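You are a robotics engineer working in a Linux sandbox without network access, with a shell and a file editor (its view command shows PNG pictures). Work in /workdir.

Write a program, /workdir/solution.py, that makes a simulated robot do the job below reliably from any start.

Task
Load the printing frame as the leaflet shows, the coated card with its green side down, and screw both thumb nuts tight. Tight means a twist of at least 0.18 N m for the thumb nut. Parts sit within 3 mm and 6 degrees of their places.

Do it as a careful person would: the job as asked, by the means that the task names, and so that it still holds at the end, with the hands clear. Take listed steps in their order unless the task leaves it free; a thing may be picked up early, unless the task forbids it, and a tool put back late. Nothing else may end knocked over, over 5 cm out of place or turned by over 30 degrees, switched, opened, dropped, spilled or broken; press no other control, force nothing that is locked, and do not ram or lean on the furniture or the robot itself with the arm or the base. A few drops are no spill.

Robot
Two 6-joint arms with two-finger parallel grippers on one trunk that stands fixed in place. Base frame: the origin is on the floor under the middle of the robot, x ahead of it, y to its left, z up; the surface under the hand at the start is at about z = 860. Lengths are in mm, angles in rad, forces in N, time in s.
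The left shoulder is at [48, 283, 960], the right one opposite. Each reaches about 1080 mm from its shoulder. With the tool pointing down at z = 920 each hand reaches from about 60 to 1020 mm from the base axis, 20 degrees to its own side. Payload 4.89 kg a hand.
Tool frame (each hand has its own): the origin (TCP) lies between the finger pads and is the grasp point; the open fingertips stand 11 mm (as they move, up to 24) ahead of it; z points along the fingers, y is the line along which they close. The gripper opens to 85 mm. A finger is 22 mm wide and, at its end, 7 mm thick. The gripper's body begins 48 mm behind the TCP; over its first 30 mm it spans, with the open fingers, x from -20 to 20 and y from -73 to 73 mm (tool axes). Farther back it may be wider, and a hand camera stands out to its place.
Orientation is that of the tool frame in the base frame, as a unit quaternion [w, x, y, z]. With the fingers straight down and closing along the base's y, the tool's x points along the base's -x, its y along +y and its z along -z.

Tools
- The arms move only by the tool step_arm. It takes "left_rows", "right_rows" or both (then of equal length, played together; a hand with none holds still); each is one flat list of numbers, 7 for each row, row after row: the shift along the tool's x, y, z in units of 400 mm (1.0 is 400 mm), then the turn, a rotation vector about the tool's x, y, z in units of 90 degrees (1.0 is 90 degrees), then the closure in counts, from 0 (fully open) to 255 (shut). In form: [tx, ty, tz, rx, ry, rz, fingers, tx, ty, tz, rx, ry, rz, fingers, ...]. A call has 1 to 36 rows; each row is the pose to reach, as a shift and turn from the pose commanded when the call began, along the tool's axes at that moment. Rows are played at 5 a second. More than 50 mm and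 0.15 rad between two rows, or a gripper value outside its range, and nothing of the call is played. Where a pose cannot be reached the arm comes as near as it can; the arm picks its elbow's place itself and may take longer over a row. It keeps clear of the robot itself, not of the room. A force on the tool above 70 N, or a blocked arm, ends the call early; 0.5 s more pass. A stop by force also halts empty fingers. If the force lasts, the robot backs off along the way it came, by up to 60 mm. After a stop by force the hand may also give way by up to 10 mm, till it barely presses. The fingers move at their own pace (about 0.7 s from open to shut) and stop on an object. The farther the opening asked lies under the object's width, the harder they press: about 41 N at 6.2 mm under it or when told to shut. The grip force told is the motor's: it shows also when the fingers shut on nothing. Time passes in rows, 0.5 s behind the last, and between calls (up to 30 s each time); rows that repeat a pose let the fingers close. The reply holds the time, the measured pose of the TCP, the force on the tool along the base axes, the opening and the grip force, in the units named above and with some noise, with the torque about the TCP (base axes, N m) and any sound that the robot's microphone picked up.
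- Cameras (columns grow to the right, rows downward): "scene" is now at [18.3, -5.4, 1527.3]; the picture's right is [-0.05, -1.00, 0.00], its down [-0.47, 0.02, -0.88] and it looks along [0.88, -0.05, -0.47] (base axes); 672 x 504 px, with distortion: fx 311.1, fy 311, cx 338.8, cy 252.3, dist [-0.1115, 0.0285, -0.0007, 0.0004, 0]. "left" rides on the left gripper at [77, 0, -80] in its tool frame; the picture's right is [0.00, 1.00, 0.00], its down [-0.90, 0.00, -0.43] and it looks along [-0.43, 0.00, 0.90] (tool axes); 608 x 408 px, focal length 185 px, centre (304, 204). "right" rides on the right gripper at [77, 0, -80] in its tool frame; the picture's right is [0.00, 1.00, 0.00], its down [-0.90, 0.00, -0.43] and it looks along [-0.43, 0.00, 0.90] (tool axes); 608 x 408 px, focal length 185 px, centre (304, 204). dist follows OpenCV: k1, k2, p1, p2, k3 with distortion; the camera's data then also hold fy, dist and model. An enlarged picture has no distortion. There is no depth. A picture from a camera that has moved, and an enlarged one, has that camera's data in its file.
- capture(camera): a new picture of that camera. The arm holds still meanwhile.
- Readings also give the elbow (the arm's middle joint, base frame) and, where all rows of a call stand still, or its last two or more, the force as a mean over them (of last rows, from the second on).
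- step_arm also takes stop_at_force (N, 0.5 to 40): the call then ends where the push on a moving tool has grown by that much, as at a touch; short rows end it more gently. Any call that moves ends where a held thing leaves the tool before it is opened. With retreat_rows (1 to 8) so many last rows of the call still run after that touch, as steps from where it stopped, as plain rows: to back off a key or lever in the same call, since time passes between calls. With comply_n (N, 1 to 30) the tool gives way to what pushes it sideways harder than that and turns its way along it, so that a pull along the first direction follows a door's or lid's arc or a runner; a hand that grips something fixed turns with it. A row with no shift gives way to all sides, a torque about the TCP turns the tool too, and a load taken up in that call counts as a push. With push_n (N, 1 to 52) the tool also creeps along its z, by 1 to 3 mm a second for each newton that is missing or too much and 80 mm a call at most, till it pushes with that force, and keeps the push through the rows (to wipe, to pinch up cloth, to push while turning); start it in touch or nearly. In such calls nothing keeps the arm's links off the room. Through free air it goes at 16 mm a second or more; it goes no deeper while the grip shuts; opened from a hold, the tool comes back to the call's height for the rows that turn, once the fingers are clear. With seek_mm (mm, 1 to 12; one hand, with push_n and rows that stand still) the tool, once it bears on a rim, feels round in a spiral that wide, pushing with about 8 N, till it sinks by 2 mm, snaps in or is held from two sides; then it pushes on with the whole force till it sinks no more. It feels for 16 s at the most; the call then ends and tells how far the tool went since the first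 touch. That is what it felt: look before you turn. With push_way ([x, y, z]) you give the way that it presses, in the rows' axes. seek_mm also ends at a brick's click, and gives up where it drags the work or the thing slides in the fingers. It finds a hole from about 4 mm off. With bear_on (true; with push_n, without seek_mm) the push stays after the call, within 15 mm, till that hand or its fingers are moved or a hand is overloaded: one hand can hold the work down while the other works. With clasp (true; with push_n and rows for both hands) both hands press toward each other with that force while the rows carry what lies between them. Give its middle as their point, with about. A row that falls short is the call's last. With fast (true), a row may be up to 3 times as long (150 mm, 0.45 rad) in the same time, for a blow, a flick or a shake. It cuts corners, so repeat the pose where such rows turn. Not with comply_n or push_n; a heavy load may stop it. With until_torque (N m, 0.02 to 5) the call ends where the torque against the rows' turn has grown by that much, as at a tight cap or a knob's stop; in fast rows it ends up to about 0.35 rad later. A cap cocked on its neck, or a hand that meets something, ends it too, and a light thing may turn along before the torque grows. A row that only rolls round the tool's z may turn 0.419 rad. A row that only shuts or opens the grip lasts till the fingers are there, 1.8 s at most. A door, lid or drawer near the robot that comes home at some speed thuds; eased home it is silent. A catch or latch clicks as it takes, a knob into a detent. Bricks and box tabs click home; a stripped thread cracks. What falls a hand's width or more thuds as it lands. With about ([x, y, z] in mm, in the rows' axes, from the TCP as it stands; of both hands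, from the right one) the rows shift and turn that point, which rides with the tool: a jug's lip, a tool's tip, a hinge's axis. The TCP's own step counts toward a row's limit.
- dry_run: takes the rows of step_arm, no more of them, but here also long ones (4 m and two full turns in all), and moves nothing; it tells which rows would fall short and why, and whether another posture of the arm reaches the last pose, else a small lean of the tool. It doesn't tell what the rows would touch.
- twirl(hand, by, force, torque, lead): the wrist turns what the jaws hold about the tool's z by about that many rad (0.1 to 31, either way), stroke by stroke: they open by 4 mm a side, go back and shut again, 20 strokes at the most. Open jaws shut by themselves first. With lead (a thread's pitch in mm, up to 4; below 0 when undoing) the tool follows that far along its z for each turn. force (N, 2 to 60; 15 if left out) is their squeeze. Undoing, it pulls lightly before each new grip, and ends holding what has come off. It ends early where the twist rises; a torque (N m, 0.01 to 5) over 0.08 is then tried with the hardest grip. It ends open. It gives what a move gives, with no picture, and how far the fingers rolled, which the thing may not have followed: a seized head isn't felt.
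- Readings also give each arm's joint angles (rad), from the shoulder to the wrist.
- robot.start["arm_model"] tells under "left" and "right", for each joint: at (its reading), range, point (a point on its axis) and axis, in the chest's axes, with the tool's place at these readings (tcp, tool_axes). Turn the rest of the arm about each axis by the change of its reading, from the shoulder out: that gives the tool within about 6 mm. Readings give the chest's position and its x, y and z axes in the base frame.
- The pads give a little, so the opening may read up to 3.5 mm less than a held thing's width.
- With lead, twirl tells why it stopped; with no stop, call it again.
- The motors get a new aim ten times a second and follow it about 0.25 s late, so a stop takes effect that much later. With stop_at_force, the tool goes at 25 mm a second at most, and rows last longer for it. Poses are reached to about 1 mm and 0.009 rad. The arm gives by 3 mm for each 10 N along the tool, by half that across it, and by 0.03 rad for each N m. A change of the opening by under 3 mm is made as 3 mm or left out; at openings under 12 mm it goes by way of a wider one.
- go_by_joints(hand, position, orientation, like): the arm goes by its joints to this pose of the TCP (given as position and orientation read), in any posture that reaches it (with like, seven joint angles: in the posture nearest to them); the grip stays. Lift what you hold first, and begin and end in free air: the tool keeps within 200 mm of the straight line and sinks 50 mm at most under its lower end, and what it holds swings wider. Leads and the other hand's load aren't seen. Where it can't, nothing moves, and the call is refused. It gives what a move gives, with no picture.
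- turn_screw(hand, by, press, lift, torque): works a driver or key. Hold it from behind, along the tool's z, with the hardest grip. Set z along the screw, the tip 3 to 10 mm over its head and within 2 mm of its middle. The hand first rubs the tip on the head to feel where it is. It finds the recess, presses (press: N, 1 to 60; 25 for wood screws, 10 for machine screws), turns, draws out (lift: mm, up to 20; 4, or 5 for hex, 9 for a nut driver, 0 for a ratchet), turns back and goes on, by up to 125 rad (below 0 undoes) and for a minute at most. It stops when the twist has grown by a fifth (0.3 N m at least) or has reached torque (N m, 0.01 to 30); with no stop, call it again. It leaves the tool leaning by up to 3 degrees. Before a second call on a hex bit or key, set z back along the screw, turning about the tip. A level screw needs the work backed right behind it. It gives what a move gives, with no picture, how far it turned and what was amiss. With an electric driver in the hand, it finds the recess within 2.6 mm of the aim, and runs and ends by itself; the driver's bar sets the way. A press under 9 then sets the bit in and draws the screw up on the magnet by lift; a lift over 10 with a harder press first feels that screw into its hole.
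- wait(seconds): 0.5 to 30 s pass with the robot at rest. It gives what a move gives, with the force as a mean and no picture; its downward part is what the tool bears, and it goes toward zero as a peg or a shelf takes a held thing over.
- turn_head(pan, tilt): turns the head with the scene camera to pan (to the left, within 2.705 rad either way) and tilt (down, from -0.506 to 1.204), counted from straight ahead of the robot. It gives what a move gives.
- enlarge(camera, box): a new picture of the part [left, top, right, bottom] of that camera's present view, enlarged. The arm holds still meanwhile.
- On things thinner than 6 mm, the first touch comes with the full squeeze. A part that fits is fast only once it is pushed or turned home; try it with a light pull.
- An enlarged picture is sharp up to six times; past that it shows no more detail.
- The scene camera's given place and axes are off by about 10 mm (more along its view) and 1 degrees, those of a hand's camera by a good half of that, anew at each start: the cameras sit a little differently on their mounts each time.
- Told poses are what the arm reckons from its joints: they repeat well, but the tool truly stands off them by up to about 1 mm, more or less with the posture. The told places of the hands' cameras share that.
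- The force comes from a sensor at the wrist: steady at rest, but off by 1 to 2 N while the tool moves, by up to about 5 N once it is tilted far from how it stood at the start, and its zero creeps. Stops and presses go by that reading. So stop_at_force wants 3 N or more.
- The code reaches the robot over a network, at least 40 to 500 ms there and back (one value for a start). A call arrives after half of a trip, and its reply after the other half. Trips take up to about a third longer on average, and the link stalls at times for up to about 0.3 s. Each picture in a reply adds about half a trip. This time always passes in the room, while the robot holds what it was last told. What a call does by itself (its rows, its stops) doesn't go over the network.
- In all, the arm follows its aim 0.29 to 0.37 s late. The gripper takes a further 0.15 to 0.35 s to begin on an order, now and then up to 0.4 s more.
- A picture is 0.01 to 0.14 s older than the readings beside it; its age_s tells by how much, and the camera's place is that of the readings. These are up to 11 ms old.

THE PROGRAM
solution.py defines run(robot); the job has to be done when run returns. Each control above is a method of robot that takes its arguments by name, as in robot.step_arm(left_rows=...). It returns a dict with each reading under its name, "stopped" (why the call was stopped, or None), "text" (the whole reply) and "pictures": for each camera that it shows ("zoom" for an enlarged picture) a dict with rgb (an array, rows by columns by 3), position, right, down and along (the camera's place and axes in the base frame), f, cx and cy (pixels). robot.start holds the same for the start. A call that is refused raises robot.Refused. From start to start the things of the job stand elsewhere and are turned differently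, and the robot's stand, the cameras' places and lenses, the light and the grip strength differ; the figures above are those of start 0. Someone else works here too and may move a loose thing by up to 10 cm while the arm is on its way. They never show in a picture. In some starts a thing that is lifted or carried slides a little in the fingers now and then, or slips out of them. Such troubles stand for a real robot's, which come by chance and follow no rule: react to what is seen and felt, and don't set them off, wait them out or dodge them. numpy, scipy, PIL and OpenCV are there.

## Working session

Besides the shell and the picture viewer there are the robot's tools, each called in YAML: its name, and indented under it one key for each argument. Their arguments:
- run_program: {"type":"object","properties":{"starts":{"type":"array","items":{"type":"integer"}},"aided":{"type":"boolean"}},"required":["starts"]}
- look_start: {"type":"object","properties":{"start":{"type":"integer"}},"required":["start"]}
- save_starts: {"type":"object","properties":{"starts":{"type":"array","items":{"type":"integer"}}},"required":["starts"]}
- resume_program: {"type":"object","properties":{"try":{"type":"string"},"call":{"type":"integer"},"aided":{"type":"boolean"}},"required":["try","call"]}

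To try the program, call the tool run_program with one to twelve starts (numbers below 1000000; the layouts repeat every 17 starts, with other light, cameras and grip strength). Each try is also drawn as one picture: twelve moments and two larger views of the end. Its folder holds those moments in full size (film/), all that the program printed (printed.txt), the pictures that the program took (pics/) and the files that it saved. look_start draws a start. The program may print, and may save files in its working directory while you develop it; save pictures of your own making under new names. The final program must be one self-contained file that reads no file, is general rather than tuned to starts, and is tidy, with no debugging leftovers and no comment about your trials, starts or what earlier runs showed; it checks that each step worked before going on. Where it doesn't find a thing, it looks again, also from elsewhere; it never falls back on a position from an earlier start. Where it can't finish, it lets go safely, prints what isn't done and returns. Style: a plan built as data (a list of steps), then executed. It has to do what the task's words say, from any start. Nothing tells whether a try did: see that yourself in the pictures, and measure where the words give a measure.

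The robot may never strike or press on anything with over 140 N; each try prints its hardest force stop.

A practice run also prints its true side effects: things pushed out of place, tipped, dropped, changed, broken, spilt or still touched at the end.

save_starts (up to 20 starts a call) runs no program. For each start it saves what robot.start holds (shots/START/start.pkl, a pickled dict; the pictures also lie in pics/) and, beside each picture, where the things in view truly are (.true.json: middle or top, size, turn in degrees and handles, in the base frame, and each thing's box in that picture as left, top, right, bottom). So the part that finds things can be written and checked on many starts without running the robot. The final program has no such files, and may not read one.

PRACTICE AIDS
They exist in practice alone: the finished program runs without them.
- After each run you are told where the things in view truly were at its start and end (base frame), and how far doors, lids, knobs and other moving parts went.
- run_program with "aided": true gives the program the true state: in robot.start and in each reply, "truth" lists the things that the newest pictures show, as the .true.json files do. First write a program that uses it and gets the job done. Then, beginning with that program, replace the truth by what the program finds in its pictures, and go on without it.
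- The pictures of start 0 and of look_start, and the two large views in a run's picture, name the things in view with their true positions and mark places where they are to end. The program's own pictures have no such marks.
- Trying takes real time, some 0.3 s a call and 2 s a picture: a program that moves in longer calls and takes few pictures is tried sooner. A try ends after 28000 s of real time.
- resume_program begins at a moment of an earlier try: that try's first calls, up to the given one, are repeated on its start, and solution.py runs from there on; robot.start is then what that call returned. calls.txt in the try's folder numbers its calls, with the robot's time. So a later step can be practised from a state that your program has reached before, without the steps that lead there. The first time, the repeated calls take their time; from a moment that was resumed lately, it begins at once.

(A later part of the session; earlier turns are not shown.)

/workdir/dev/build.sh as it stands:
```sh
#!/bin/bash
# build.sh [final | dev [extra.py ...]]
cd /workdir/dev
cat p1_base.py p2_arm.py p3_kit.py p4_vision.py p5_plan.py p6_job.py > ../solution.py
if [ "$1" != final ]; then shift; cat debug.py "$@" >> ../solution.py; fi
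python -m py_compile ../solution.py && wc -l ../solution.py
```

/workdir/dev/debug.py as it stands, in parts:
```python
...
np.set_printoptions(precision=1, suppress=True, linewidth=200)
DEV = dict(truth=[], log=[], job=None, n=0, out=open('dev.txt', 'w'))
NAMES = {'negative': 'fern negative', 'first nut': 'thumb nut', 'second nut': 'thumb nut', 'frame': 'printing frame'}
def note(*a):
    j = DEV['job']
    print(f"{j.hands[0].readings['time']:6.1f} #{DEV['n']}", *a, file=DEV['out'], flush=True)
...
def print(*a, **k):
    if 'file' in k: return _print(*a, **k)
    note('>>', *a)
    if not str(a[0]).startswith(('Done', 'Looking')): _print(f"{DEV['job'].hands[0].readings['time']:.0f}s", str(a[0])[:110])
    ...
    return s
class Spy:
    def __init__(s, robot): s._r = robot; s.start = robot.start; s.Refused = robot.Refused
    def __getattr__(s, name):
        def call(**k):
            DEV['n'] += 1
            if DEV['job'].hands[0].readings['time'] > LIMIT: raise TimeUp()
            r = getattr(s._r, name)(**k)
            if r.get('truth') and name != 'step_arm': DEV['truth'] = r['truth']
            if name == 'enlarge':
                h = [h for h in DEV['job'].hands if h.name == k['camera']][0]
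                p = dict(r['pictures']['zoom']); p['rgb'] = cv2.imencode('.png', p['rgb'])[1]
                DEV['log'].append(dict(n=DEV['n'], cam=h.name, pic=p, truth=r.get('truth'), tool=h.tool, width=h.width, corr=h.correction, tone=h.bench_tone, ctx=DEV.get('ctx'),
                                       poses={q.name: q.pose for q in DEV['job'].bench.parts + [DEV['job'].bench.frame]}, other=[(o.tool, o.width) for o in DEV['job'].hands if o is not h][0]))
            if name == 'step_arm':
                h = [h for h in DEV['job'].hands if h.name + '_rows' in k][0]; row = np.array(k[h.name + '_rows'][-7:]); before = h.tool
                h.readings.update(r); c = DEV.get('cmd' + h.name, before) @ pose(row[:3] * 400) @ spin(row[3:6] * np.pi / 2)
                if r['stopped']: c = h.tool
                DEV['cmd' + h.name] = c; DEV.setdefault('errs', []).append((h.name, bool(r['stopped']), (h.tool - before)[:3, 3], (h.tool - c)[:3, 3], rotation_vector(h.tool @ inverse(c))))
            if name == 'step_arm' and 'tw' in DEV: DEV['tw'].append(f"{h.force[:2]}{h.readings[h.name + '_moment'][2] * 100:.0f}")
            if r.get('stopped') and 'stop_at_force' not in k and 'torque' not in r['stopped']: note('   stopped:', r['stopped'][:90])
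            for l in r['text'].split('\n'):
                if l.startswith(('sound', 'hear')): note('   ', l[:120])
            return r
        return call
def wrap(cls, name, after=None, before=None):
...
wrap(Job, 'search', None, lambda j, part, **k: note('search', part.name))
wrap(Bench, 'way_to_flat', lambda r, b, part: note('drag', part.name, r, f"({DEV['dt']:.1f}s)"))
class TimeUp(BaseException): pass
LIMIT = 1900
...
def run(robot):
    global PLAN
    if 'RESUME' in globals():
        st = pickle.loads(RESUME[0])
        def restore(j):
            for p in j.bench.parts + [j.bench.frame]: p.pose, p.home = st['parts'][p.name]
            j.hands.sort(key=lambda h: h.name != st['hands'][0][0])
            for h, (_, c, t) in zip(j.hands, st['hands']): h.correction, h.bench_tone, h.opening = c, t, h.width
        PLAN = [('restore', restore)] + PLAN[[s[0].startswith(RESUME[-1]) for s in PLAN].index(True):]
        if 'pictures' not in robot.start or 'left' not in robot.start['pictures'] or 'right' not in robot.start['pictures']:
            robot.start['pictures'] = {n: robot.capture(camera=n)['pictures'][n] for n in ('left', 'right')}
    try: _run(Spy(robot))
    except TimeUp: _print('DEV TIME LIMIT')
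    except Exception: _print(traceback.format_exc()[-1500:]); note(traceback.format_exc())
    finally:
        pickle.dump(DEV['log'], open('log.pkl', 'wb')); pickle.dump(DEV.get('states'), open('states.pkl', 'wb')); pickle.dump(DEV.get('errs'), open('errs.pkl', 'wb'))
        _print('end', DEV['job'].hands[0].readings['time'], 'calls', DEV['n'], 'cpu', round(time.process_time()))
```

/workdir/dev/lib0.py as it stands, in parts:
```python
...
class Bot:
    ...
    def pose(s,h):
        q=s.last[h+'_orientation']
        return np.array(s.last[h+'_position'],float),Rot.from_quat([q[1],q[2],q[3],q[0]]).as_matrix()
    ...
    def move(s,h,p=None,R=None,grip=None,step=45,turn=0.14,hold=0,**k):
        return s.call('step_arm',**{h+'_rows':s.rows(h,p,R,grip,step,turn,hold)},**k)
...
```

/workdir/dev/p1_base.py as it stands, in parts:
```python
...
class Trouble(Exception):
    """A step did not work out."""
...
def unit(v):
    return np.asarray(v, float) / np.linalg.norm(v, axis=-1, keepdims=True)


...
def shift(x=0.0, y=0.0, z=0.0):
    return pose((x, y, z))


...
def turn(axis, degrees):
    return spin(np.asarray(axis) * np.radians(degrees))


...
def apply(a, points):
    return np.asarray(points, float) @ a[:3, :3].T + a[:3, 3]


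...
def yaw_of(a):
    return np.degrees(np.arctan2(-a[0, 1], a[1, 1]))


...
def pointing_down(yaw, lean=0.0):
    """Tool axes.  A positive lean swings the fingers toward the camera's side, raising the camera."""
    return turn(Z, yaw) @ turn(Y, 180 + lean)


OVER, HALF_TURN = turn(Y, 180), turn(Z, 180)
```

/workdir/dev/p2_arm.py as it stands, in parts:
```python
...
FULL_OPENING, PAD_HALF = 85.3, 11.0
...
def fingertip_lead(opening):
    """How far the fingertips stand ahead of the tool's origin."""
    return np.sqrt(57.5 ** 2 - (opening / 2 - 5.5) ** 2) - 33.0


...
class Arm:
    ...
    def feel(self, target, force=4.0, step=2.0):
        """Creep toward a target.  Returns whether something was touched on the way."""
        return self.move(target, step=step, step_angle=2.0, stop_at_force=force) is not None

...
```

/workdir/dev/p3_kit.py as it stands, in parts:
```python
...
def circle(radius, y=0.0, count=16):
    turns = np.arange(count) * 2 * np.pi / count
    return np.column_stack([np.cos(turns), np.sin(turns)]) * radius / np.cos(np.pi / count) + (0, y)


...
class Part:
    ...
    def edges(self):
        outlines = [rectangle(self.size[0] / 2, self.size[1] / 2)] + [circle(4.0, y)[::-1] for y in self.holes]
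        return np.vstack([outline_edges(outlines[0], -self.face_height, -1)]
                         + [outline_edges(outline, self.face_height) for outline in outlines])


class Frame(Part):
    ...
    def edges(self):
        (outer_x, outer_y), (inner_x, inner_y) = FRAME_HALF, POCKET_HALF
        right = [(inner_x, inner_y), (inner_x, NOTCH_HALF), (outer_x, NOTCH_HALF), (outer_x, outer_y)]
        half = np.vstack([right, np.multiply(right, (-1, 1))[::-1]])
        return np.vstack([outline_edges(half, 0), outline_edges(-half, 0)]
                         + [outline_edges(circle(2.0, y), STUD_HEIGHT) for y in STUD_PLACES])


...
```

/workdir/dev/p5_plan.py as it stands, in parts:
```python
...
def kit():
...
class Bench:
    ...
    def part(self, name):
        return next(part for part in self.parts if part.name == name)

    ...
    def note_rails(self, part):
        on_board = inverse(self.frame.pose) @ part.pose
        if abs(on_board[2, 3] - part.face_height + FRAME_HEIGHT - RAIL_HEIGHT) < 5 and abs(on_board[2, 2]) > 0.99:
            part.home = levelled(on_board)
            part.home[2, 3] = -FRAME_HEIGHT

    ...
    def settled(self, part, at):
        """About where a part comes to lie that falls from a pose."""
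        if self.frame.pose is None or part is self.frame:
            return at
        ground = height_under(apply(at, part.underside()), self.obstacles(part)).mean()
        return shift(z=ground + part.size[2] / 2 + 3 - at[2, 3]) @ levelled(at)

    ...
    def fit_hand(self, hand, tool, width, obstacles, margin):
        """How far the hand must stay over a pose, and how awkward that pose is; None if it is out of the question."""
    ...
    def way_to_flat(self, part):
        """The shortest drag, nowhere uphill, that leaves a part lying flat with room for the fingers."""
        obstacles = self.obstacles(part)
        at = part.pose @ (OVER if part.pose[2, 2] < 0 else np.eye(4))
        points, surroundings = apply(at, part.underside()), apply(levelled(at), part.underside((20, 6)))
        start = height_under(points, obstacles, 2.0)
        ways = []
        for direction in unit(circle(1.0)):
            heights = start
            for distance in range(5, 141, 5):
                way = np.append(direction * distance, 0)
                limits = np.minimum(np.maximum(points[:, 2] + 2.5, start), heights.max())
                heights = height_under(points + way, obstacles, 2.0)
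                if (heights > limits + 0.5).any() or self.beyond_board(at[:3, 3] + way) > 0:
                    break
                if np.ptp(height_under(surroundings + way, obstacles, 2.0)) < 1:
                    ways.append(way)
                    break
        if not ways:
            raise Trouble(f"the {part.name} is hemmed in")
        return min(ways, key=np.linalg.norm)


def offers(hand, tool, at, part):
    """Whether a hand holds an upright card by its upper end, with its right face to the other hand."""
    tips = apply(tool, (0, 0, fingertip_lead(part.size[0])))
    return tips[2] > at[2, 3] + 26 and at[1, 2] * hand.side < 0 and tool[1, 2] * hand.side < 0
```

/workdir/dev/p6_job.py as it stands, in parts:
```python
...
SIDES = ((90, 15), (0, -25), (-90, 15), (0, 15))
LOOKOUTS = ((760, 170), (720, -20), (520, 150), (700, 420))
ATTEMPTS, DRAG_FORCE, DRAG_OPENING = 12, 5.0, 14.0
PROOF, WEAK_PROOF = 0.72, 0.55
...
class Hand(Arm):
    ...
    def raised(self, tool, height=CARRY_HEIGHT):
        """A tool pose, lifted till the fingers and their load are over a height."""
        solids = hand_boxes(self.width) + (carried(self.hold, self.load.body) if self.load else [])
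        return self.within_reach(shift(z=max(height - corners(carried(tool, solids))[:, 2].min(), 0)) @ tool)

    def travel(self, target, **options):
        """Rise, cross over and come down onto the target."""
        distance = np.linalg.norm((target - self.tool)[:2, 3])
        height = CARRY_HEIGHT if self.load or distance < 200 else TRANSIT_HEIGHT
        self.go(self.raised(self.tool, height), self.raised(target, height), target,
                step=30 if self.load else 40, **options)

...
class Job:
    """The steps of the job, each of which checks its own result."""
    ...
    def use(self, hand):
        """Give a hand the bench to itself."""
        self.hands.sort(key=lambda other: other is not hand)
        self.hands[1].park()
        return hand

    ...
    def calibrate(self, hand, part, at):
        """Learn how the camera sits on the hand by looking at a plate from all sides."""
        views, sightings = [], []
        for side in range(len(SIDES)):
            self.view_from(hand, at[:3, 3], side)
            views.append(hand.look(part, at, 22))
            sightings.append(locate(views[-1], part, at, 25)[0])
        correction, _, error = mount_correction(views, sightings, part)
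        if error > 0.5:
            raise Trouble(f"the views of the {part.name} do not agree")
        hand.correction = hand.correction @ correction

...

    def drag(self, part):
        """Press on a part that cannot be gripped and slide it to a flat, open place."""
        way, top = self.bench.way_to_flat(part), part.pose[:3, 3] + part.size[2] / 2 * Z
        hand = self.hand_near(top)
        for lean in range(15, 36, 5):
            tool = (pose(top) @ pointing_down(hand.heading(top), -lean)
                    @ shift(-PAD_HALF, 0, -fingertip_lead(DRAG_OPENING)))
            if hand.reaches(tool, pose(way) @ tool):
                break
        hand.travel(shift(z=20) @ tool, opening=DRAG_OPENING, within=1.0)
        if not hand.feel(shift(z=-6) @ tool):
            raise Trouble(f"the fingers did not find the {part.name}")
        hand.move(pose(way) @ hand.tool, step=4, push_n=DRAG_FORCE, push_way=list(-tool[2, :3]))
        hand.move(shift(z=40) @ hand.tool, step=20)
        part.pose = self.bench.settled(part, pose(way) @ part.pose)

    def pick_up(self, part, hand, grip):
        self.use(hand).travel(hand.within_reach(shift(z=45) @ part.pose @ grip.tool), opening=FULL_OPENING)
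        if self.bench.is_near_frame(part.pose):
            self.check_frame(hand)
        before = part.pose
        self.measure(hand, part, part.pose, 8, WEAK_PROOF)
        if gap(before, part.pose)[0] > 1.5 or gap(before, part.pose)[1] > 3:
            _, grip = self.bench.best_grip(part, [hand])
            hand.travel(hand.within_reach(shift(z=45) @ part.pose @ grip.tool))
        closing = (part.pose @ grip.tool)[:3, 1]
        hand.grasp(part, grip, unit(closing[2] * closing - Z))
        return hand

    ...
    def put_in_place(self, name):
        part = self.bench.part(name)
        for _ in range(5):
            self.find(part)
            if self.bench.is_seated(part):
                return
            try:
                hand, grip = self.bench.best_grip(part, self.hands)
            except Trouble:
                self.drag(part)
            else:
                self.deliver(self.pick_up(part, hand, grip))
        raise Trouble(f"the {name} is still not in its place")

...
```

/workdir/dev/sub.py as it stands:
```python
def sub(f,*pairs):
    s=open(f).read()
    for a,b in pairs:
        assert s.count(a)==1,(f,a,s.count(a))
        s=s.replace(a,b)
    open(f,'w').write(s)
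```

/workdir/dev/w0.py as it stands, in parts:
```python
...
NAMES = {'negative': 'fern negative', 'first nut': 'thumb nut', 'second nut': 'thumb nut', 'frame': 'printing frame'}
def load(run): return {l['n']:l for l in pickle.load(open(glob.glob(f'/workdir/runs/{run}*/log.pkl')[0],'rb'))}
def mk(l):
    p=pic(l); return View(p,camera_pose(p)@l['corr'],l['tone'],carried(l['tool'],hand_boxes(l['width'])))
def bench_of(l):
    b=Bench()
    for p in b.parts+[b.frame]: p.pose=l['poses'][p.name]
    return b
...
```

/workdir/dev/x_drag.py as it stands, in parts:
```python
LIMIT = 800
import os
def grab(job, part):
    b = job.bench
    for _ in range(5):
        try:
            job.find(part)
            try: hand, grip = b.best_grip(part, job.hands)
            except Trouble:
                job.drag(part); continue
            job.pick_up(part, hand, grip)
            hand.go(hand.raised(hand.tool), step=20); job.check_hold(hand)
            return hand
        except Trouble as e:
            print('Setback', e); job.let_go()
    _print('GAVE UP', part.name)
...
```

```bash
cd /workdir/runs; for d in 01[3-9]*; do grep -B3 -A6 "stopped: .*left the tool" $d/dev.txt 2>/dev/null | grep -E "grasped|stopped:|sees|studied" | cut -c1-135 | sed "s/^/${d:0:3}_${d:9} /"; done | head -70; grep -c "" 019_start1/dev.txt; grep "==" 019_start1/dev.txt | cut -c1-70; tail -1 019_start1/dev.txt
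```

```text
016_0  831.1 #616   grasped 20.1 20.6 short by [-0.4  0.3  1.6]
016_0  831.1 #617    stopped: stopped in row 4 (right hand): the held thing left the tool; the commanded pose is now the
016_0  838.2 #621   r sees frame [872.  -20.8 883.3] yaw -0.1 tilt 0.0 | err [-2.  -0.8 -3.7] yaw 0 tilt 0 [0.82]
016_0  838.2 #622   r sees pressure bar [872.9 -12.6 889.1] yaw -0.0 tilt 5.5 | err [-1.1  8.4 -1.9] yaw 0 tilt 0 [0.59, 0.65, 0.81]
016_0  840.7 #624   r sees frame [871.8 -20.5 883.4] yaw -0.1 tilt 0.0 | err [-2.2 -0.5 -3.6] yaw 0 tilt 0 [0.74]
016_0  840.7 #625   r sees pressure bar [872.8 -18.3 889.7] yaw 0.2 tilt 4.9 | err [-1.2  2.7 -1.3] yaw 0 tilt 0 [0.92]
017_0  263.1 #172   grasped 20.1 19.3 short by [-0.1 -0.4 -0. ]
017_0  264.7 #173    stopped: stopped in row 4 (right hand): the held thing left the tool; the commanded pose is now the
017_0  270.1 #177   r sees pressure bar [ 890.2 -157.8  913.2] yaw -1.6 tilt 0.2 | err [ 0.2 32.2 33.2] yaw -1 tilt 0 [0.61, 0.61, 0.64, 0.64
017_0  272.9 #179   r sees pressure bar [ 888.7 -184.6  879.7] yaw -1.1 tilt 5.4 | err [-1.3  5.4 -0.3] yaw -1 tilt 0 [0.66, 0.59, 0.88]
017_0  283.3 #184   grasped 20.1 19.4 short by [ 0.1  0.2 -0.2]
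017_0  285.8 #185    stopped: stopped in row 7 (right hand): the held thing left the tool; the commanded pose is now the
017_0  290.9 #189   r sees frame [873.7 -20.8 883.6] yaw -0.0 tilt 0.0 | err [-1.3 -0.8 -3.4] yaw 0 tilt 0 [0.8]
017_0  290.9 #190   r sees pressure bar [889.2 -71.8 888. ] yaw -12.3 tilt 1.3 | err [ 6.2 39.2  2. ] yaw -11 tilt 6 [0.61, 0.67, 0.64, 0.68,
017_0  294.4 #192   r sees frame [873.9 -19.5 884. ] yaw -0.1 tilt 0.0 | err [-1.1  0.5 -3. ] yaw 0 tilt 0 [0.75]
017_0  294.4 #193   r sees pressure bar [888.4 -76.5 888.2] yaw -11.1 tilt 1.6 | err [ 5.4 34.5  2.2] yaw -11 tilt 6 [0.62, 0.58, 0.64, 0.64,
017_0  392.2 #268   grasped 20.1 19.7 short by [-0.1 -0.2  0.9]
017_0  393.8 #269    stopped: stopped in row 5 (right hand): the held thing left the tool; the commanded pose is now the
017_0  399.4 #273   r sees frame [873.3 -21.1 883.1] yaw -0.1 tilt 0.0 | err [-1.7 -1.1 -3.9] yaw 0 tilt 0 [0.76]
017_0  399.4 #274   r sees pressure bar [882.1 -23.1 918.8] yaw 7.6 tilt 1.4 | err [-2.9 27.9 27.8] yaw 8 tilt 0 [0.58, 0.55, 0.58, 0.57, 0.3
017_0  402.6 #276   r sees frame [873.5 -20.5 883.2] yaw -0.1 tilt 0.0 | err [-1.5 -0.5 -3.8] yaw 0 tilt 0 [0.75]
017_0  402.6 #277   r sees pressure bar [879.1 -26.  911.9] yaw 7.9 tilt 0.7 | err [-5.9 25.  20.9] yaw 8 tilt 0 [0.51, 0.56, 0.31, 0.44, 0.6
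019_1  634.2 #340   grasped 25.6 18.2 short by [-0.1 -0.1 -0.1]
019_1  635.9 #341    stopped: stopped in row 4 (right hand): the held thing left the tool; the commanded pose is now the
019_105  164.6 #97   grasped 56.0 20.8 short by [-0.2 -0.2  0. ]
019_105  167.3 #98    stopped: stopped in row 10 (left hand): the held thing left the tool; the commanded pose is now the
019_105  180.7 #106   l sees coated card [651.9 131.1 866.8] yaw -1.3 tilt 167.6 | err [ 0.9  0.1 -1.2] yaw -1 tilt 12 [0.79, 0.78, 0.9]
019_105  204.7 #114   grasped 53.6 3.3 short by [ 0.1 -0.   4.5]
019_105  205.8 #115    stopped: stopped in row 3 (left hand): the held thing left the tool; the commanded pose is now the 
019_105  216.5 #120   l sees coated card [651.8 131.1 867. ] yaw -0.8 tilt 167.4 | err [ 0.8  0.1 -1. ] yaw -1 tilt 12 [0.78, 0.78, 0.96]
019_105  274.1 #147   grasped 54.0 3.7 short by [ 0.8 -0.1  4.1]
019_105  275.3 #148    stopped: stopped in row 3 (left hand): the held thing left the tool; the commanded pose is now the 
019_3  171.1 #95   grasped 55.9 18.9 short by [0.5 0.3 0.3]
019_3  172.8 #96    stopped: stopped in row 5 (left hand): the held thing left the tool; the commanded pose is now the 
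019_3  185.8 #104   l sees coated card [725.8 266.  880. ] yaw 0.7 tilt 179.6 | err [ 0.8 -1.   1. ] yaw 1 tilt 0 [0.87]
019_3  597.5 #313   grasped 25.2 18.9 short by [ 0.4 -0.1 -0.3]
019_3  600.1 #314    stopped: stopped in row 10 (right hand): the held thing left the tool; the commanded pose is now th
272
   0.0 #0 == find the frame and the parts
  68.1 #37 == lay in the glass pane
 112.5 #62 == lay in the negative
 168.2 #102 == lay in the coated card, green side down
 240.5 #138 == lay in the felt pad
 311.7 #180 == lay in the pressure back
 351.7 #204 == put the pressure bar over the studs
 386.2 #227 == set the first nut on a stud
 447.1 #264 == run the first nut down
 606.9 #328 == set the second nut on a stud
 639.3 #343 == set the second nut on a stud
 703.7 #377 == run the second nut down
 882.8 #452 == tighten both nuts
1281.2 #571 == take the hands clear
1286.8 #572 >> Done: take the hands clear.
```

```bash
cd /workdir/dev; python - <<'E'
from sub import sub
import re
s=open('p6_job.py').read()
a=s.index("    def drag(self, part):"); b=s.index("    def pick_up(")
s=s[:a]+'''    def shove(self, part):
        """Slide a part that cannot be gripped to a flat, open place."""
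        hand, start, end, pressing = self.bench.best_shove(part, self.hands)
        self.use(hand).travel(shift(z=20) @ start, opening=0, within=1.0)
        touched = hand.feel(shift(z=-5 * pressing) @ start)
        way = (end - start)[:3, 3]
        if touched and pressing:
            hand.move(pose(way) @ hand.tool, step=4, push_n=DRAG_FORCE, push_way=(-start[2, :3]).tolist())
        else:
            hand.feel(pose(way + 0.5 * touched * Z) @ hand.tool, step=4)
        hand.move(hand.raised(hand.tool), step=20)
        part.pose = self.bench.settled(part, pose(0.7 * way) @ part.pose)

'''+s[b:]
s=s.replace("self.drag(part)","self.shove(part)").replace("ATTEMPTS, DRAG_FORCE, DRAG_OPENING = 12, 5.0, 14.0","ATTEMPTS, TIME_ALLOWED, DRAG_FORCE = 12, 3600.0, 5.0")
open('p6_job.py','w').write(s)
sub('p6_job.py',
("""        for side in range(len(SIDES)):
            missing = part
""","""        for side in range(len(SIDES)):
            if self.hands[0].readings["time"] > TIME_ALLOWED:
                raise Trouble("the job has taken too long")
            missing = part
"""))
sub('p5_plan.py',
("""        return min(ways, key=np.linalg.norm)
""",'''        return min(ways, key=np.linalg.norm)

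    def best_shove(self, part, hands):
        """Push a part by its rear edge if shut fingers can get at that, else drag it by pressing on its face.

        Returns the hand, its first and last pose, and whether it presses.
        """
        way, obstacles = self.way_to_flat(part), self.obstacles(part)
        ahead, outline = unit(way), apply(part.pose, part.edges[:, 0]) - part.pose[:3, 3]
        in_line = outline[abs(np.cross(outline, ahead)[:, 2]) < 4]
        behind = in_line[np.argmin(in_line @ ahead - in_line[:, 2])] - 18 * ahead - 8 * Z
        contacts = ((behind, way + 10 * ahead, 6.5, False), (part.size[2] / 2 * Z, way + 4 * ahead, 1.0, True))
        for (tip, run, spare, pressing), lean, hand, yaw in product(contacts, (-15, 15, -30), hands, (90, -90, 0, 180)):
            tool = (pose(part.pose[:3, 3] + tip) @ pointing_down(np.degrees(np.arctan2(way[1], way[0])) + yaw, lean)
                    @ shift(np.sign(lean) * PAD_HALF, 0, -fingertip_lead(0)))
            fits = [self.fit_hand(hand, pose(run * t) @ tool, 0, obstacles, 0.5) for t in np.linspace(0, 1, 7)]
            if all(fits) and max(fits)[0] < spare:
                tool = shift(z=max(fits)[0]) @ tool
                return hand, tool, pose(run) @ tool, pressing
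        raise Trouble(f"there is no room to shove the {part.name}")
'''))
sub('debug.py',
("wrap(Bench, 'way_to_flat', lambda r, b, part: note('drag', part.name, r, f\"({DEV['dt']:.1f}s)\"))",
 "wrap(Bench, 'best_shove', lambda r, b, part, h: note('shove', part.name, r[0].name, (r[2] - r[1])[:3, 3], 'pressing' * r[3], r[1][:3, 3], f\"({DEV['dt']:.1f}s)\"))"),
("""            r = getattr(s._r, name)(**k)
""","""            dropped = name == 'step_arm' and inject(k)
            r = getattr(s._r, name)(**k)
            if dropped: r['stopped'] = dropped
"""),
("class Spy:","""import os
START = int(os.getcwd().split('start')[-1]) if 'start' in os.getcwd() else 0
RNG = np.random.default_rng(START)
DROPS = {}
def inject(k):
    h = [h for h in DEV['job'].hands if h.name + '_rows' in k][0]
    if not DEV.pop('fresh', False) or not h.load or DROPS.get(h.load.name, 0) <= 0: return None
    DROPS[h.load.name] -= 1
    rows = np.reshape(k[h.name + '_rows'], (-1, 7)); at = int(RNG.integers(1, min(10, len(rows) - 1)))
    rows = rows[:at + 3].copy(); rows[at:, 6] = 255 * (1 - (h.load.size[0] + 9) / FULL_OPENING)
    k[h.name + '_rows'] = [float(x) for x in rows.ravel()]
    note('== INJECTED DROP', h.load.name, 'row', at)
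    return 'the held thing left the tool (injected)'
class Spy:"""),
("class TimeUp(","wrap(Job, 'pick_up', lambda *a: DEV.update(fresh=True))\nclass TimeUp("))
E
cat > x_drop.py <<'E'

if START >= 1000:
    LIMIT = 1500
    DROPS.update({p.name: 1 for p in kit()})
    PLAN = [s for s in PLAN if not s[0].startswith(('run the', 'tighten'))]
else:
    LIMIT = 1500
E
./build.sh dev x_drop.py
cat > w8.py <<'E'
from w0 import *
import types
class R: start=pickle.load(open(glob.glob('/workdir/shots/*/start.pkl')[0],'rb'))
job=Job(R)
for run,n,name in (('020_start6',62,'coated card'),('025_start4',85+3,'negative'),('026_start6',33,'coated card')):
    L=load(run); k=min(x for x in L if x>=n); b=bench_of(L[k]); first=next(L[k] for k in sorted(L) if all(p is not None for p in L[k]['poses'].values()))
    b0=bench_of(first)
    for p,q in zip(b0.parts,b.parts):
        if type(p) is Part: b0.note_rails(p); q.home=p.home
    p=b.part(name)
    for at in (shift(653,133,868)@turn(Y,-13)@OVER, shift(632,133,861.5)@OVER, shift(765,30,878)@turn(Y,-22), shift(825,140,878)@turn(X,-14)):
        p.pose=at; t=time.time()
        try: h,s,e,pr=b.best_shove(p,job.hands); print(run,h.name,s[:3,3],s[:3,2],(e-s)[:3,3],pr,round(time.time()-t,1))
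        except Trouble as e: print(run,e)
E
python w8.py
```

```text
1595 ../solution.py
020_start6 left [692.55 152.47 900.39] [-0.24 -0.1  -0.97] [-50.81 -21.05   0.  ] False 1.8
020_start6 left [632.   128.65 889.26] [-0.   -0.26 -0.97] [-24.   0.   0.] True 4.2
020_start6 left [808.4   21.9  908.14] [-0.   -0.26 -0.97] [-45.   0.   0.] False 0.7
020_start6 left [829.35 140.   905.76] [ 0.26  0.   -0.97] [ 0. 19.  0.] True 2.7
025_start4 left [698.06 132.4  893.53] [-0.   -0.26 -0.97] [-55.   0.   0.] False 1.4
025_start4 left [633.67 128.98 888.76] [ 0.1  -0.24 -0.97] [-26.79 -11.1    0.  ] True 3.6
025_start4 left [805.55   4.84 910.2 ] [-0.1  -0.24 -0.97] [-46.19  19.13   0.  ] False 0.8
025_start4 left [829.35 140.   905.26] [ 0.26  0.   -0.97] [ 0. 14.  0.] True 2.2
026_start6 left [692.55 152.47 900.39] [-0.24 -0.1  -0.97] [-50.81 -21.05   0.  ] False 1.3
026_start6 left [632.   128.65 889.26] [-0.   -0.26 -0.97] [-24.   0.   0.] True 2.7
026_start6 left [808.4   21.9  908.14] [-0.   -0.26 -0.97] [-45.   0.   0.] False 0.6
026_start6 left [829.35 140.   905.76] [ 0.26  0.   -0.97] [ 0. 19.  0.] True 2.2
```

```bash
cd /workdir/dev; python - <<'E'
from sub import sub
sub('p5_plan.py',
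("""        for direction in unit(circle(1.0)):
            heights = start
            for distance in range(5, 141, 5):
                way = np.append(direction * distance, 0)
""","""        for heading in np.arange(0, 360, 22.5):
            heights = start
            for distance in range(5, 141, 5):
                way = distance * turn(Z, yaw_of(at) + heading)[:3, 0]
"""),
("                    ways.append(way)\n","                    ways.append((distance * (1.5 if heading % 90 else 1), way))\n"),
("return min(ways, key=np.linalg.norm)","return min(ways, key=lambda item: item[0])[1]"),
("The shortest drag, nowhere uphill,","The shortest slide, nowhere uphill and by choice square to an edge,"))
sub('debug.py',
("DEV['log'].append(dict(n=DEV['n']","pickle.dump(dict(n=DEV['n']"),
("if o is not h][0]))","if o is not h][0]), DEV['log']); DEV['log'].flush()"),
("log=[], job","log=open('log.pkl', 'wb'), job"),
("pickle.dump(DEV['log'], open('log.pkl', 'wb')); ",""))
sub('w0.py',("def load(run): return {l['n']:l for l in pickle.load(open(glob.glob(f'/workdir/runs/{run}*/log.pkl')[0],'rb'))}",
"""def load(run):
    f=open(glob.glob(f'/workdir/runs/{run}*/log.pkl')[0],'rb'); ls=[]
    try:
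        while True:
            x=pickle.load(f); ls+=x if isinstance(x,list) else [x]
    except (EOFError,pickle.UnpicklingError): return {l['n']:l for l in ls}"""))
E
python w8.py | head -4; ./build.sh dev x_drop.py
```

```text
020_start6 left [693.59 136.75 894.02] [-0.26  0.   -0.97] [-55.   0.   0.] False 2.8
020_start6 left [632.   128.65 889.26] [-0.   -0.26 -0.97] [-24.   0.   0.] True 3.8
020_start6 left [808.4   21.9  908.14] [-0.   -0.26 -0.97] [-45.   0.   0.] False 0.7
020_start6 left [829.35 140.   905.76] [ 0.26  0.   -0.97] [ 0. 19.  0.] True 2.9
1595 ../solution.py
```

run_program:
  starts: [1003,1004,1005,1008,1009,1011,1012,1016,1017,10,32,16]
  aided: true

```text
start 1003: the program ran to its end; ended at 1501 s after 728 calls; force stops 0; side effects: none; picture: runs/027_start1003/film.png
truly, at the start (base frame, mm): glass pane middle [885.0, 225.0, 879.0], turned -90.0 degrees; fern negative middle [780.0, 110.0, 879.0], turned -90.0 degrees; coated card middle [780.0, 225.0, 879.0], turned -90.0 degrees; felt pad middle [780.0, -285.0, 879.0], turned -90.0 degrees; pressure back middle [780.0, -165.0, 881.0], turned -90.0 degrees; pressure bar middle [890.0, -190.0, 880.0], turned -90.0 degrees; thumb nut middle [839.0, -231.0, 875.0], turned -97.0 degrees; thumb nut middle [725.0, -331.0, 875.0], turned 1.0 degrees; paint rag middle [806.0, -458.0, 861.0], its own corners [[886.0, -530.0, 861.0], [878.0, -382.0, 863.0], [731.0, -388.0, 863.0], [739.0, -535.0, 862.0]], 100% lying open
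truly, at the end (base frame, mm): glass pane middle [877.0, -20.0, 873.0], turned -90.0 degrees; fern negative middle [877.0, -19.0, 876.0], turned -90.0 degrees; coated card middle [878.0, -19.0, 878.0], turned 90.0 degrees; felt pad middle [878.0, -20.0, 881.0], turned -90.0 degrees; pressure back middle [877.0, -20.0, 886.0], turned -90.0 degrees; pressure bar middle [877.0, -19.0, 891.0], turned -90.0 degrees; thumb nut middle [839.0, -229.0, 875.0], turned -105.0 degrees; thumb nut middle [649.0, -334.0, 867.0], turned 164.0 degrees; paint rag middle [806.0, -458.0, 861.0], its own corners [[886.0, -530.0, 861.0], [878.0, -382.0, 863.0], [731.0, -388.0, 863.0], [739.0, -535.0, 862.0]], 100% lying open; painting bench top right drawer middle [827.0, -330.0, 730.0], slid to 0.0 (shut 0.0, open 601.0); painting bench bottom right drawer middle [827.0, -330.0, 612.0], slid to 0.0 (shut 0.0, open 601.0); printing frame parts board middle [831.0, -30.0, 869.0], turned -90.0 degrees; glass muller middle [880.0, -600.0, 910.0], turned 90.0 degrees; blue fern tea towel middle [611.0, -714.0, 880.0], its own corners [[495.0, -801.0, 863.0], [639.0, -759.0, 861.0], [740.0, -683.0, 874.0], [545.0, -680.0, 861.0]], 30% lying open; printing frame middle [877.0, -20.0, 887.0], turned -90.0 degrees; rinsing jar middle [1040.0, -320.0, 910.0], turned 90.0 degrees
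truly, parts that move: painting bench top left drawer slides from 0 (shut) to 601 (open) mm: 0 at the start, 0 to 0 on the way, 0 at the end; ultrasonic run key slides from 0 (shut) to 4 (open) mm: -0 at the start, -0 to -0 on the way, -0 at the end; painting bench top right drawer slides from 0 (shut) to 601 (open) mm: 0 at the start, 0 to 0 on the way, 0 at the end; painting bench bottom right drawer slides from 0 (shut) to 601 (open) mm: 0 at the start, 0 to 0 on the way, 0 at the end; painting bench bottom left drawer slides from 0 (shut) to 601 (open) mm: 0 at the start, 0 to 0 on the way, 0 at the end
116s Setback: the left hand did not arrive: the held thing left the tool (injected).
188s Setback: the left hand did not arrive: the held thing left the tool (injected).
298s Setback: the left hand did not arrive: the held thing left the tool (injected).
348s Setback: the left hand did not arrive: stopped in row 5 (left hand): the held thing left the tool; the command
435s Setback: the right hand did not arrive: the held thing left the tool (injected).
502s Setback: the right hand did not arrive: the held thing left the tool (injected).
672s Setback: the pressure back does not go into its place.
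694s Setback: the right hand did not arrive: stopped in row 5 (right hand): the held thing left the tool; the comma
846s Setback: the pressure back is still not in its place.
906s Setback: the right hand did not arrive: the held thing left the tool (injected).
998s Setback: the right hand did not arrive: the held thing left the tool (injected).
1176s Setback: the first nut is still not in its place.
1364s Setback: the first nut is still not in its place.
DEV TIME LIMIT
end 1501.3 calls 729 cpu 352

start 1004: the program ran to its end; ended at 1510 s after 849 calls; force stops 0; side effects: none; picture: runs/027_start1004/film.png
truly, at the start (base frame, mm): glass pane middle [885.0, 275.0, 879.0], turned -90.0 degrees; fern negative middle [780.0, 160.0, 879.0], turned -90.0 degrees; coated card middle [780.0, 275.0, 879.0], turned -90.0 degrees; felt pad middle [780.0, -235.0, 879.0], turned -90.0 degrees; pressure back middle [780.0, -115.0, 881.0], turned -90.0 degrees; pressure bar middle [890.0, -140.0, 880.0], turned -90.0 degrees; thumb nut middle [701.0, -227.0, 868.0], turned 49.0 degrees; thumb nut middle [939.0, -154.0, 875.0], turned 165.0 degrees
truly, at the end (base frame, mm): glass pane middle [875.0, 30.0, 873.0], turned 90.0 degrees; fern negative middle [875.0, 30.0, 876.0], turned -90.0 degrees; coated card middle [875.0, 30.0, 878.0], turned -90.0 degrees; felt pad middle [780.0, -235.0, 879.0], turned -91.0 degrees; pressure back middle [780.0, -115.0, 881.0], turned -90.0 degrees; pressure bar middle [890.0, -140.0, 880.0], turned -90.0 degrees; thumb nut middle [701.0, -227.0, 868.0], turned 49.0 degrees; thumb nut middle [939.0, -154.0, 875.0], turned 165.0 degrees; paint rag middle [806.0, -408.0, 861.0], its own corners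 [[886.0, -480.0, 861.0], [878.0, -332.0, 863.0], [731.0, -338.0, 863.0], [739.0, -485.0, 862.0]], 100% lying open; painting bench top right drawer middle [827.0, -280.0, 730.0], slid to 0.0 (shut 0.0, open 601.0); rinsing jar middle [1040.0, -270.0, 910.0], turned 90.0 degrees; printing frame parts board middle [830.0, 20.0, 869.0], turned -90.0 degrees; printing frame middle [875.0, 30.0, 887.0], turned -90.0 degrees; glass muller middle [880.0, -550.0, 910.0], turned 90.0 degrees; painting bench bottom right drawer middle [827.0, -280.0, 612.0], slid to 0.0 (shut 0.0, open 601.0); brush pot middle [1190.0, -270.0, 920.0], turned 90.0 degrees
truly, parts that move: painting bench top left drawer slides from 0 (shut) to 601 (open) mm: 0 at the start, 0 to 0 on the way, 0 at the end; ultrasonic run key slides from 0 (shut) to 4 (open) mm: -0 at the start, -0 to -0 on the way, -0 at the end; painting bench top right drawer slides from 0 (shut) to 601 (open) mm: 0 at the start, 0 to 0 on the way, 0 at the end; painting bench bottom right drawer slides from 0 (shut) to 601 (open) mm: 0 at the start, 0 to 0 on the way, 0 at the end; painting bench bottom left drawer slides from 0 (shut) to 601 (open) mm: 0 at the start, 0 to 0 on the way, 0 at the end
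103s Setback: the left hand did not arrive: the held thing left the tool (injected).
196s Setback: the left hand did not arrive: the held thing left the tool (injected).
268s Setback: the left hand did not arrive: the held thing left the tool (injected).
370s Setback: the right hand did not arrive: the held thing left the tool (injected).
394s Setback: the right hand did not arrive: stopped in row 4 (right hand): the held thing left the tool; the comma
552s Setback: the felt pad is still not in its place.
707s Setback: the felt pad is still not in its place.
861s Setback: the felt pad is still not in its place.
1018s Setback: the felt pad is still not in its place.
1167s Setback: the felt pad is still not in its place.
1325s Setback: the felt pad is still not in its place.
1411s Setback: the right hand did not arrive: stopped in row 5 (right hand): the held thing left the tool; the comma
1495s Setback: the right hand did not arrive: stopped in row 5 (right hand): the held thing left the tool; the comma
DEV TIME LIMIT
end 1509.6 calls 850 cpu 446

start 1005: the program ran to its end; ended at 1501 s after 833 calls; force stops 0; side effects: cf felt is still touched; picture: runs/027_start1005/film.png
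truly, at the start (base frame, mm): glass pane middle [885.0, 325.0, 879.0], turned -90.0 degrees; fern negative middle [780.0, 210.0, 879.0], turned -90.0 degrees; coated card middle [780.0, 325.0, 879.0], turned -90.0 degrees; felt pad middle [780.0, -185.0, 879.0], turned -90.0 degrees; pressure back middle [780.0, -65.0, 881.0], turned -90.0 degrees; pressure bar middle [890.0, -90.0, 880.0], turned -90.0 degrees; thumb nut middle [701.0, -111.0, 868.0], turned -162.0 degrees; thumb nut middle [959.0, -90.0, 868.0], turned -37.0 degrees; paint rag middle [806.0, -358.0, 861.0], its own corners [[886.0, -430.0, 861.0], [878.0, -282.0, 863.0], [731.0, -288.0, 863.0], [739.0, -435.0, 862.0]], 100% lying open; yellow t-shirt middle [792.0, 520.0, 892.0], its own corners (two of the hem, then the upper outer ends) [[736.0, 482.0, 861.0], [776.0, 503.0, 861.0], [872.0, 472.0, 865.0], [753.0, 611.0, 861.0]], the middle of its top edge [868.0, 567.0, 869.0], 23% lying open; printing frame parts board middle [830.0, 70.0, 869.0], turned -90.0 degrees; painting bench top right drawer middle [827.0, -230.0, 730.0], slid to 0.0 (shut 0.0, open 601.0); printing frame middle [875.0, 80.0, 888.0], turned -90.0 degrees
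truly, at the end (base frame, mm): glass pane middle [875.0, 80.0, 873.0], turned -90.0 degrees; fern negative middle [875.0, 80.0, 876.0], turned -90.0 degrees; coated card middle [875.0, 80.0, 878.0], turned -90.0 degrees; felt pad middle [780.0, -186.0, 884.0], turned -90.0 degrees; pressure back middle [780.0, -65.0, 881.0], turned -90.0 degrees; pressure bar middle [890.0, -90.0, 880.0], turned -90.0 degrees; thumb nut middle [701.0, -111.0, 868.0], turned -162.0 degrees; thumb nut middle [959.0, -90.0, 868.0], turned -37.0 degrees; paint rag middle [806.0, -358.0, 861.0], its own corners [[886.0, -430.0, 861.0], [878.0, -282.0, 863.0], [731.0, -288.0, 863.0], [739.0, -435.0, 862.0]], 100% lying open; painting bench top right drawer middle [827.0, -230.0, 730.0], slid to 0.0 (shut 0.0, open 601.0); rinsing jar middle [1040.0, -220.0, 910.0], turned 90.0 degrees; printing frame parts board middle [830.0, 70.0, 869.0], turned -90.0 degrees; printing frame middle [875.0, 80.0, 887.0], turned -90.0 degrees; painting bench bottom right drawer middle [827.0, -230.0, 612.0], slid to 0.0 (shut 0.0, open 601.0); glass muller middle [880.0, -500.0, 910.0], turned 90.0 degrees; brush pot middle [1190.0, -220.0, 920.0], turned 90.0 degrees
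truly, parts that move: painting bench top right drawer slides from 0 (shut) to 601 (open) mm: 0 at the start, 0 to 0 on the way, 0 at the end; painting bench top left drawer slides from 0 (shut) to 601 (open) mm: 0 at the start, 0 to 0 on the way, 0 at the end; ultrasonic run key slides from 0 (shut) to 4 (open) mm: -0 at the start, -0 to -0 on the way, -0 at the end; painting bench bottom right drawer slides from 0 (shut) to 601 (open) mm: 0 at the start, 0 to 0 on the way, 0 at the end; painting bench bottom left drawer slides from 0 (shut) to 601 (open) mm: 0 at the start, 0 to 0 on the way, 0 at the end
98s Setback: the left hand did not arrive: the held thing left the tool (injected).
167s Setback: the left hand did not arrive: the held thing left the tool (injected).
199s Setback: the left hand did not arrive: stopped in row 4 (left hand): the held thing left the tool; the command
232s Setback: the left hand did not arrive: stopped in row 5 (left hand): the held thing left the tool; the command
308s Setback: the left hand did not arrive: the held thing left the tool (injected).
418s Setback: the right hand did not arrive: the held thing left the tool (injected).
568s Setback: the felt pad is still not in its place.
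727s Setback: the felt pad is still not in its place.
890s Setback: the felt pad is still not in its place.
1058s Setback: the felt pad is still not in its place.
1215s Setback: the felt pad is still not in its place.
1379s Setback: the felt pad is still not in its place.
DEV TIME LIMIT
end 1501.0 calls 834 cpu 433

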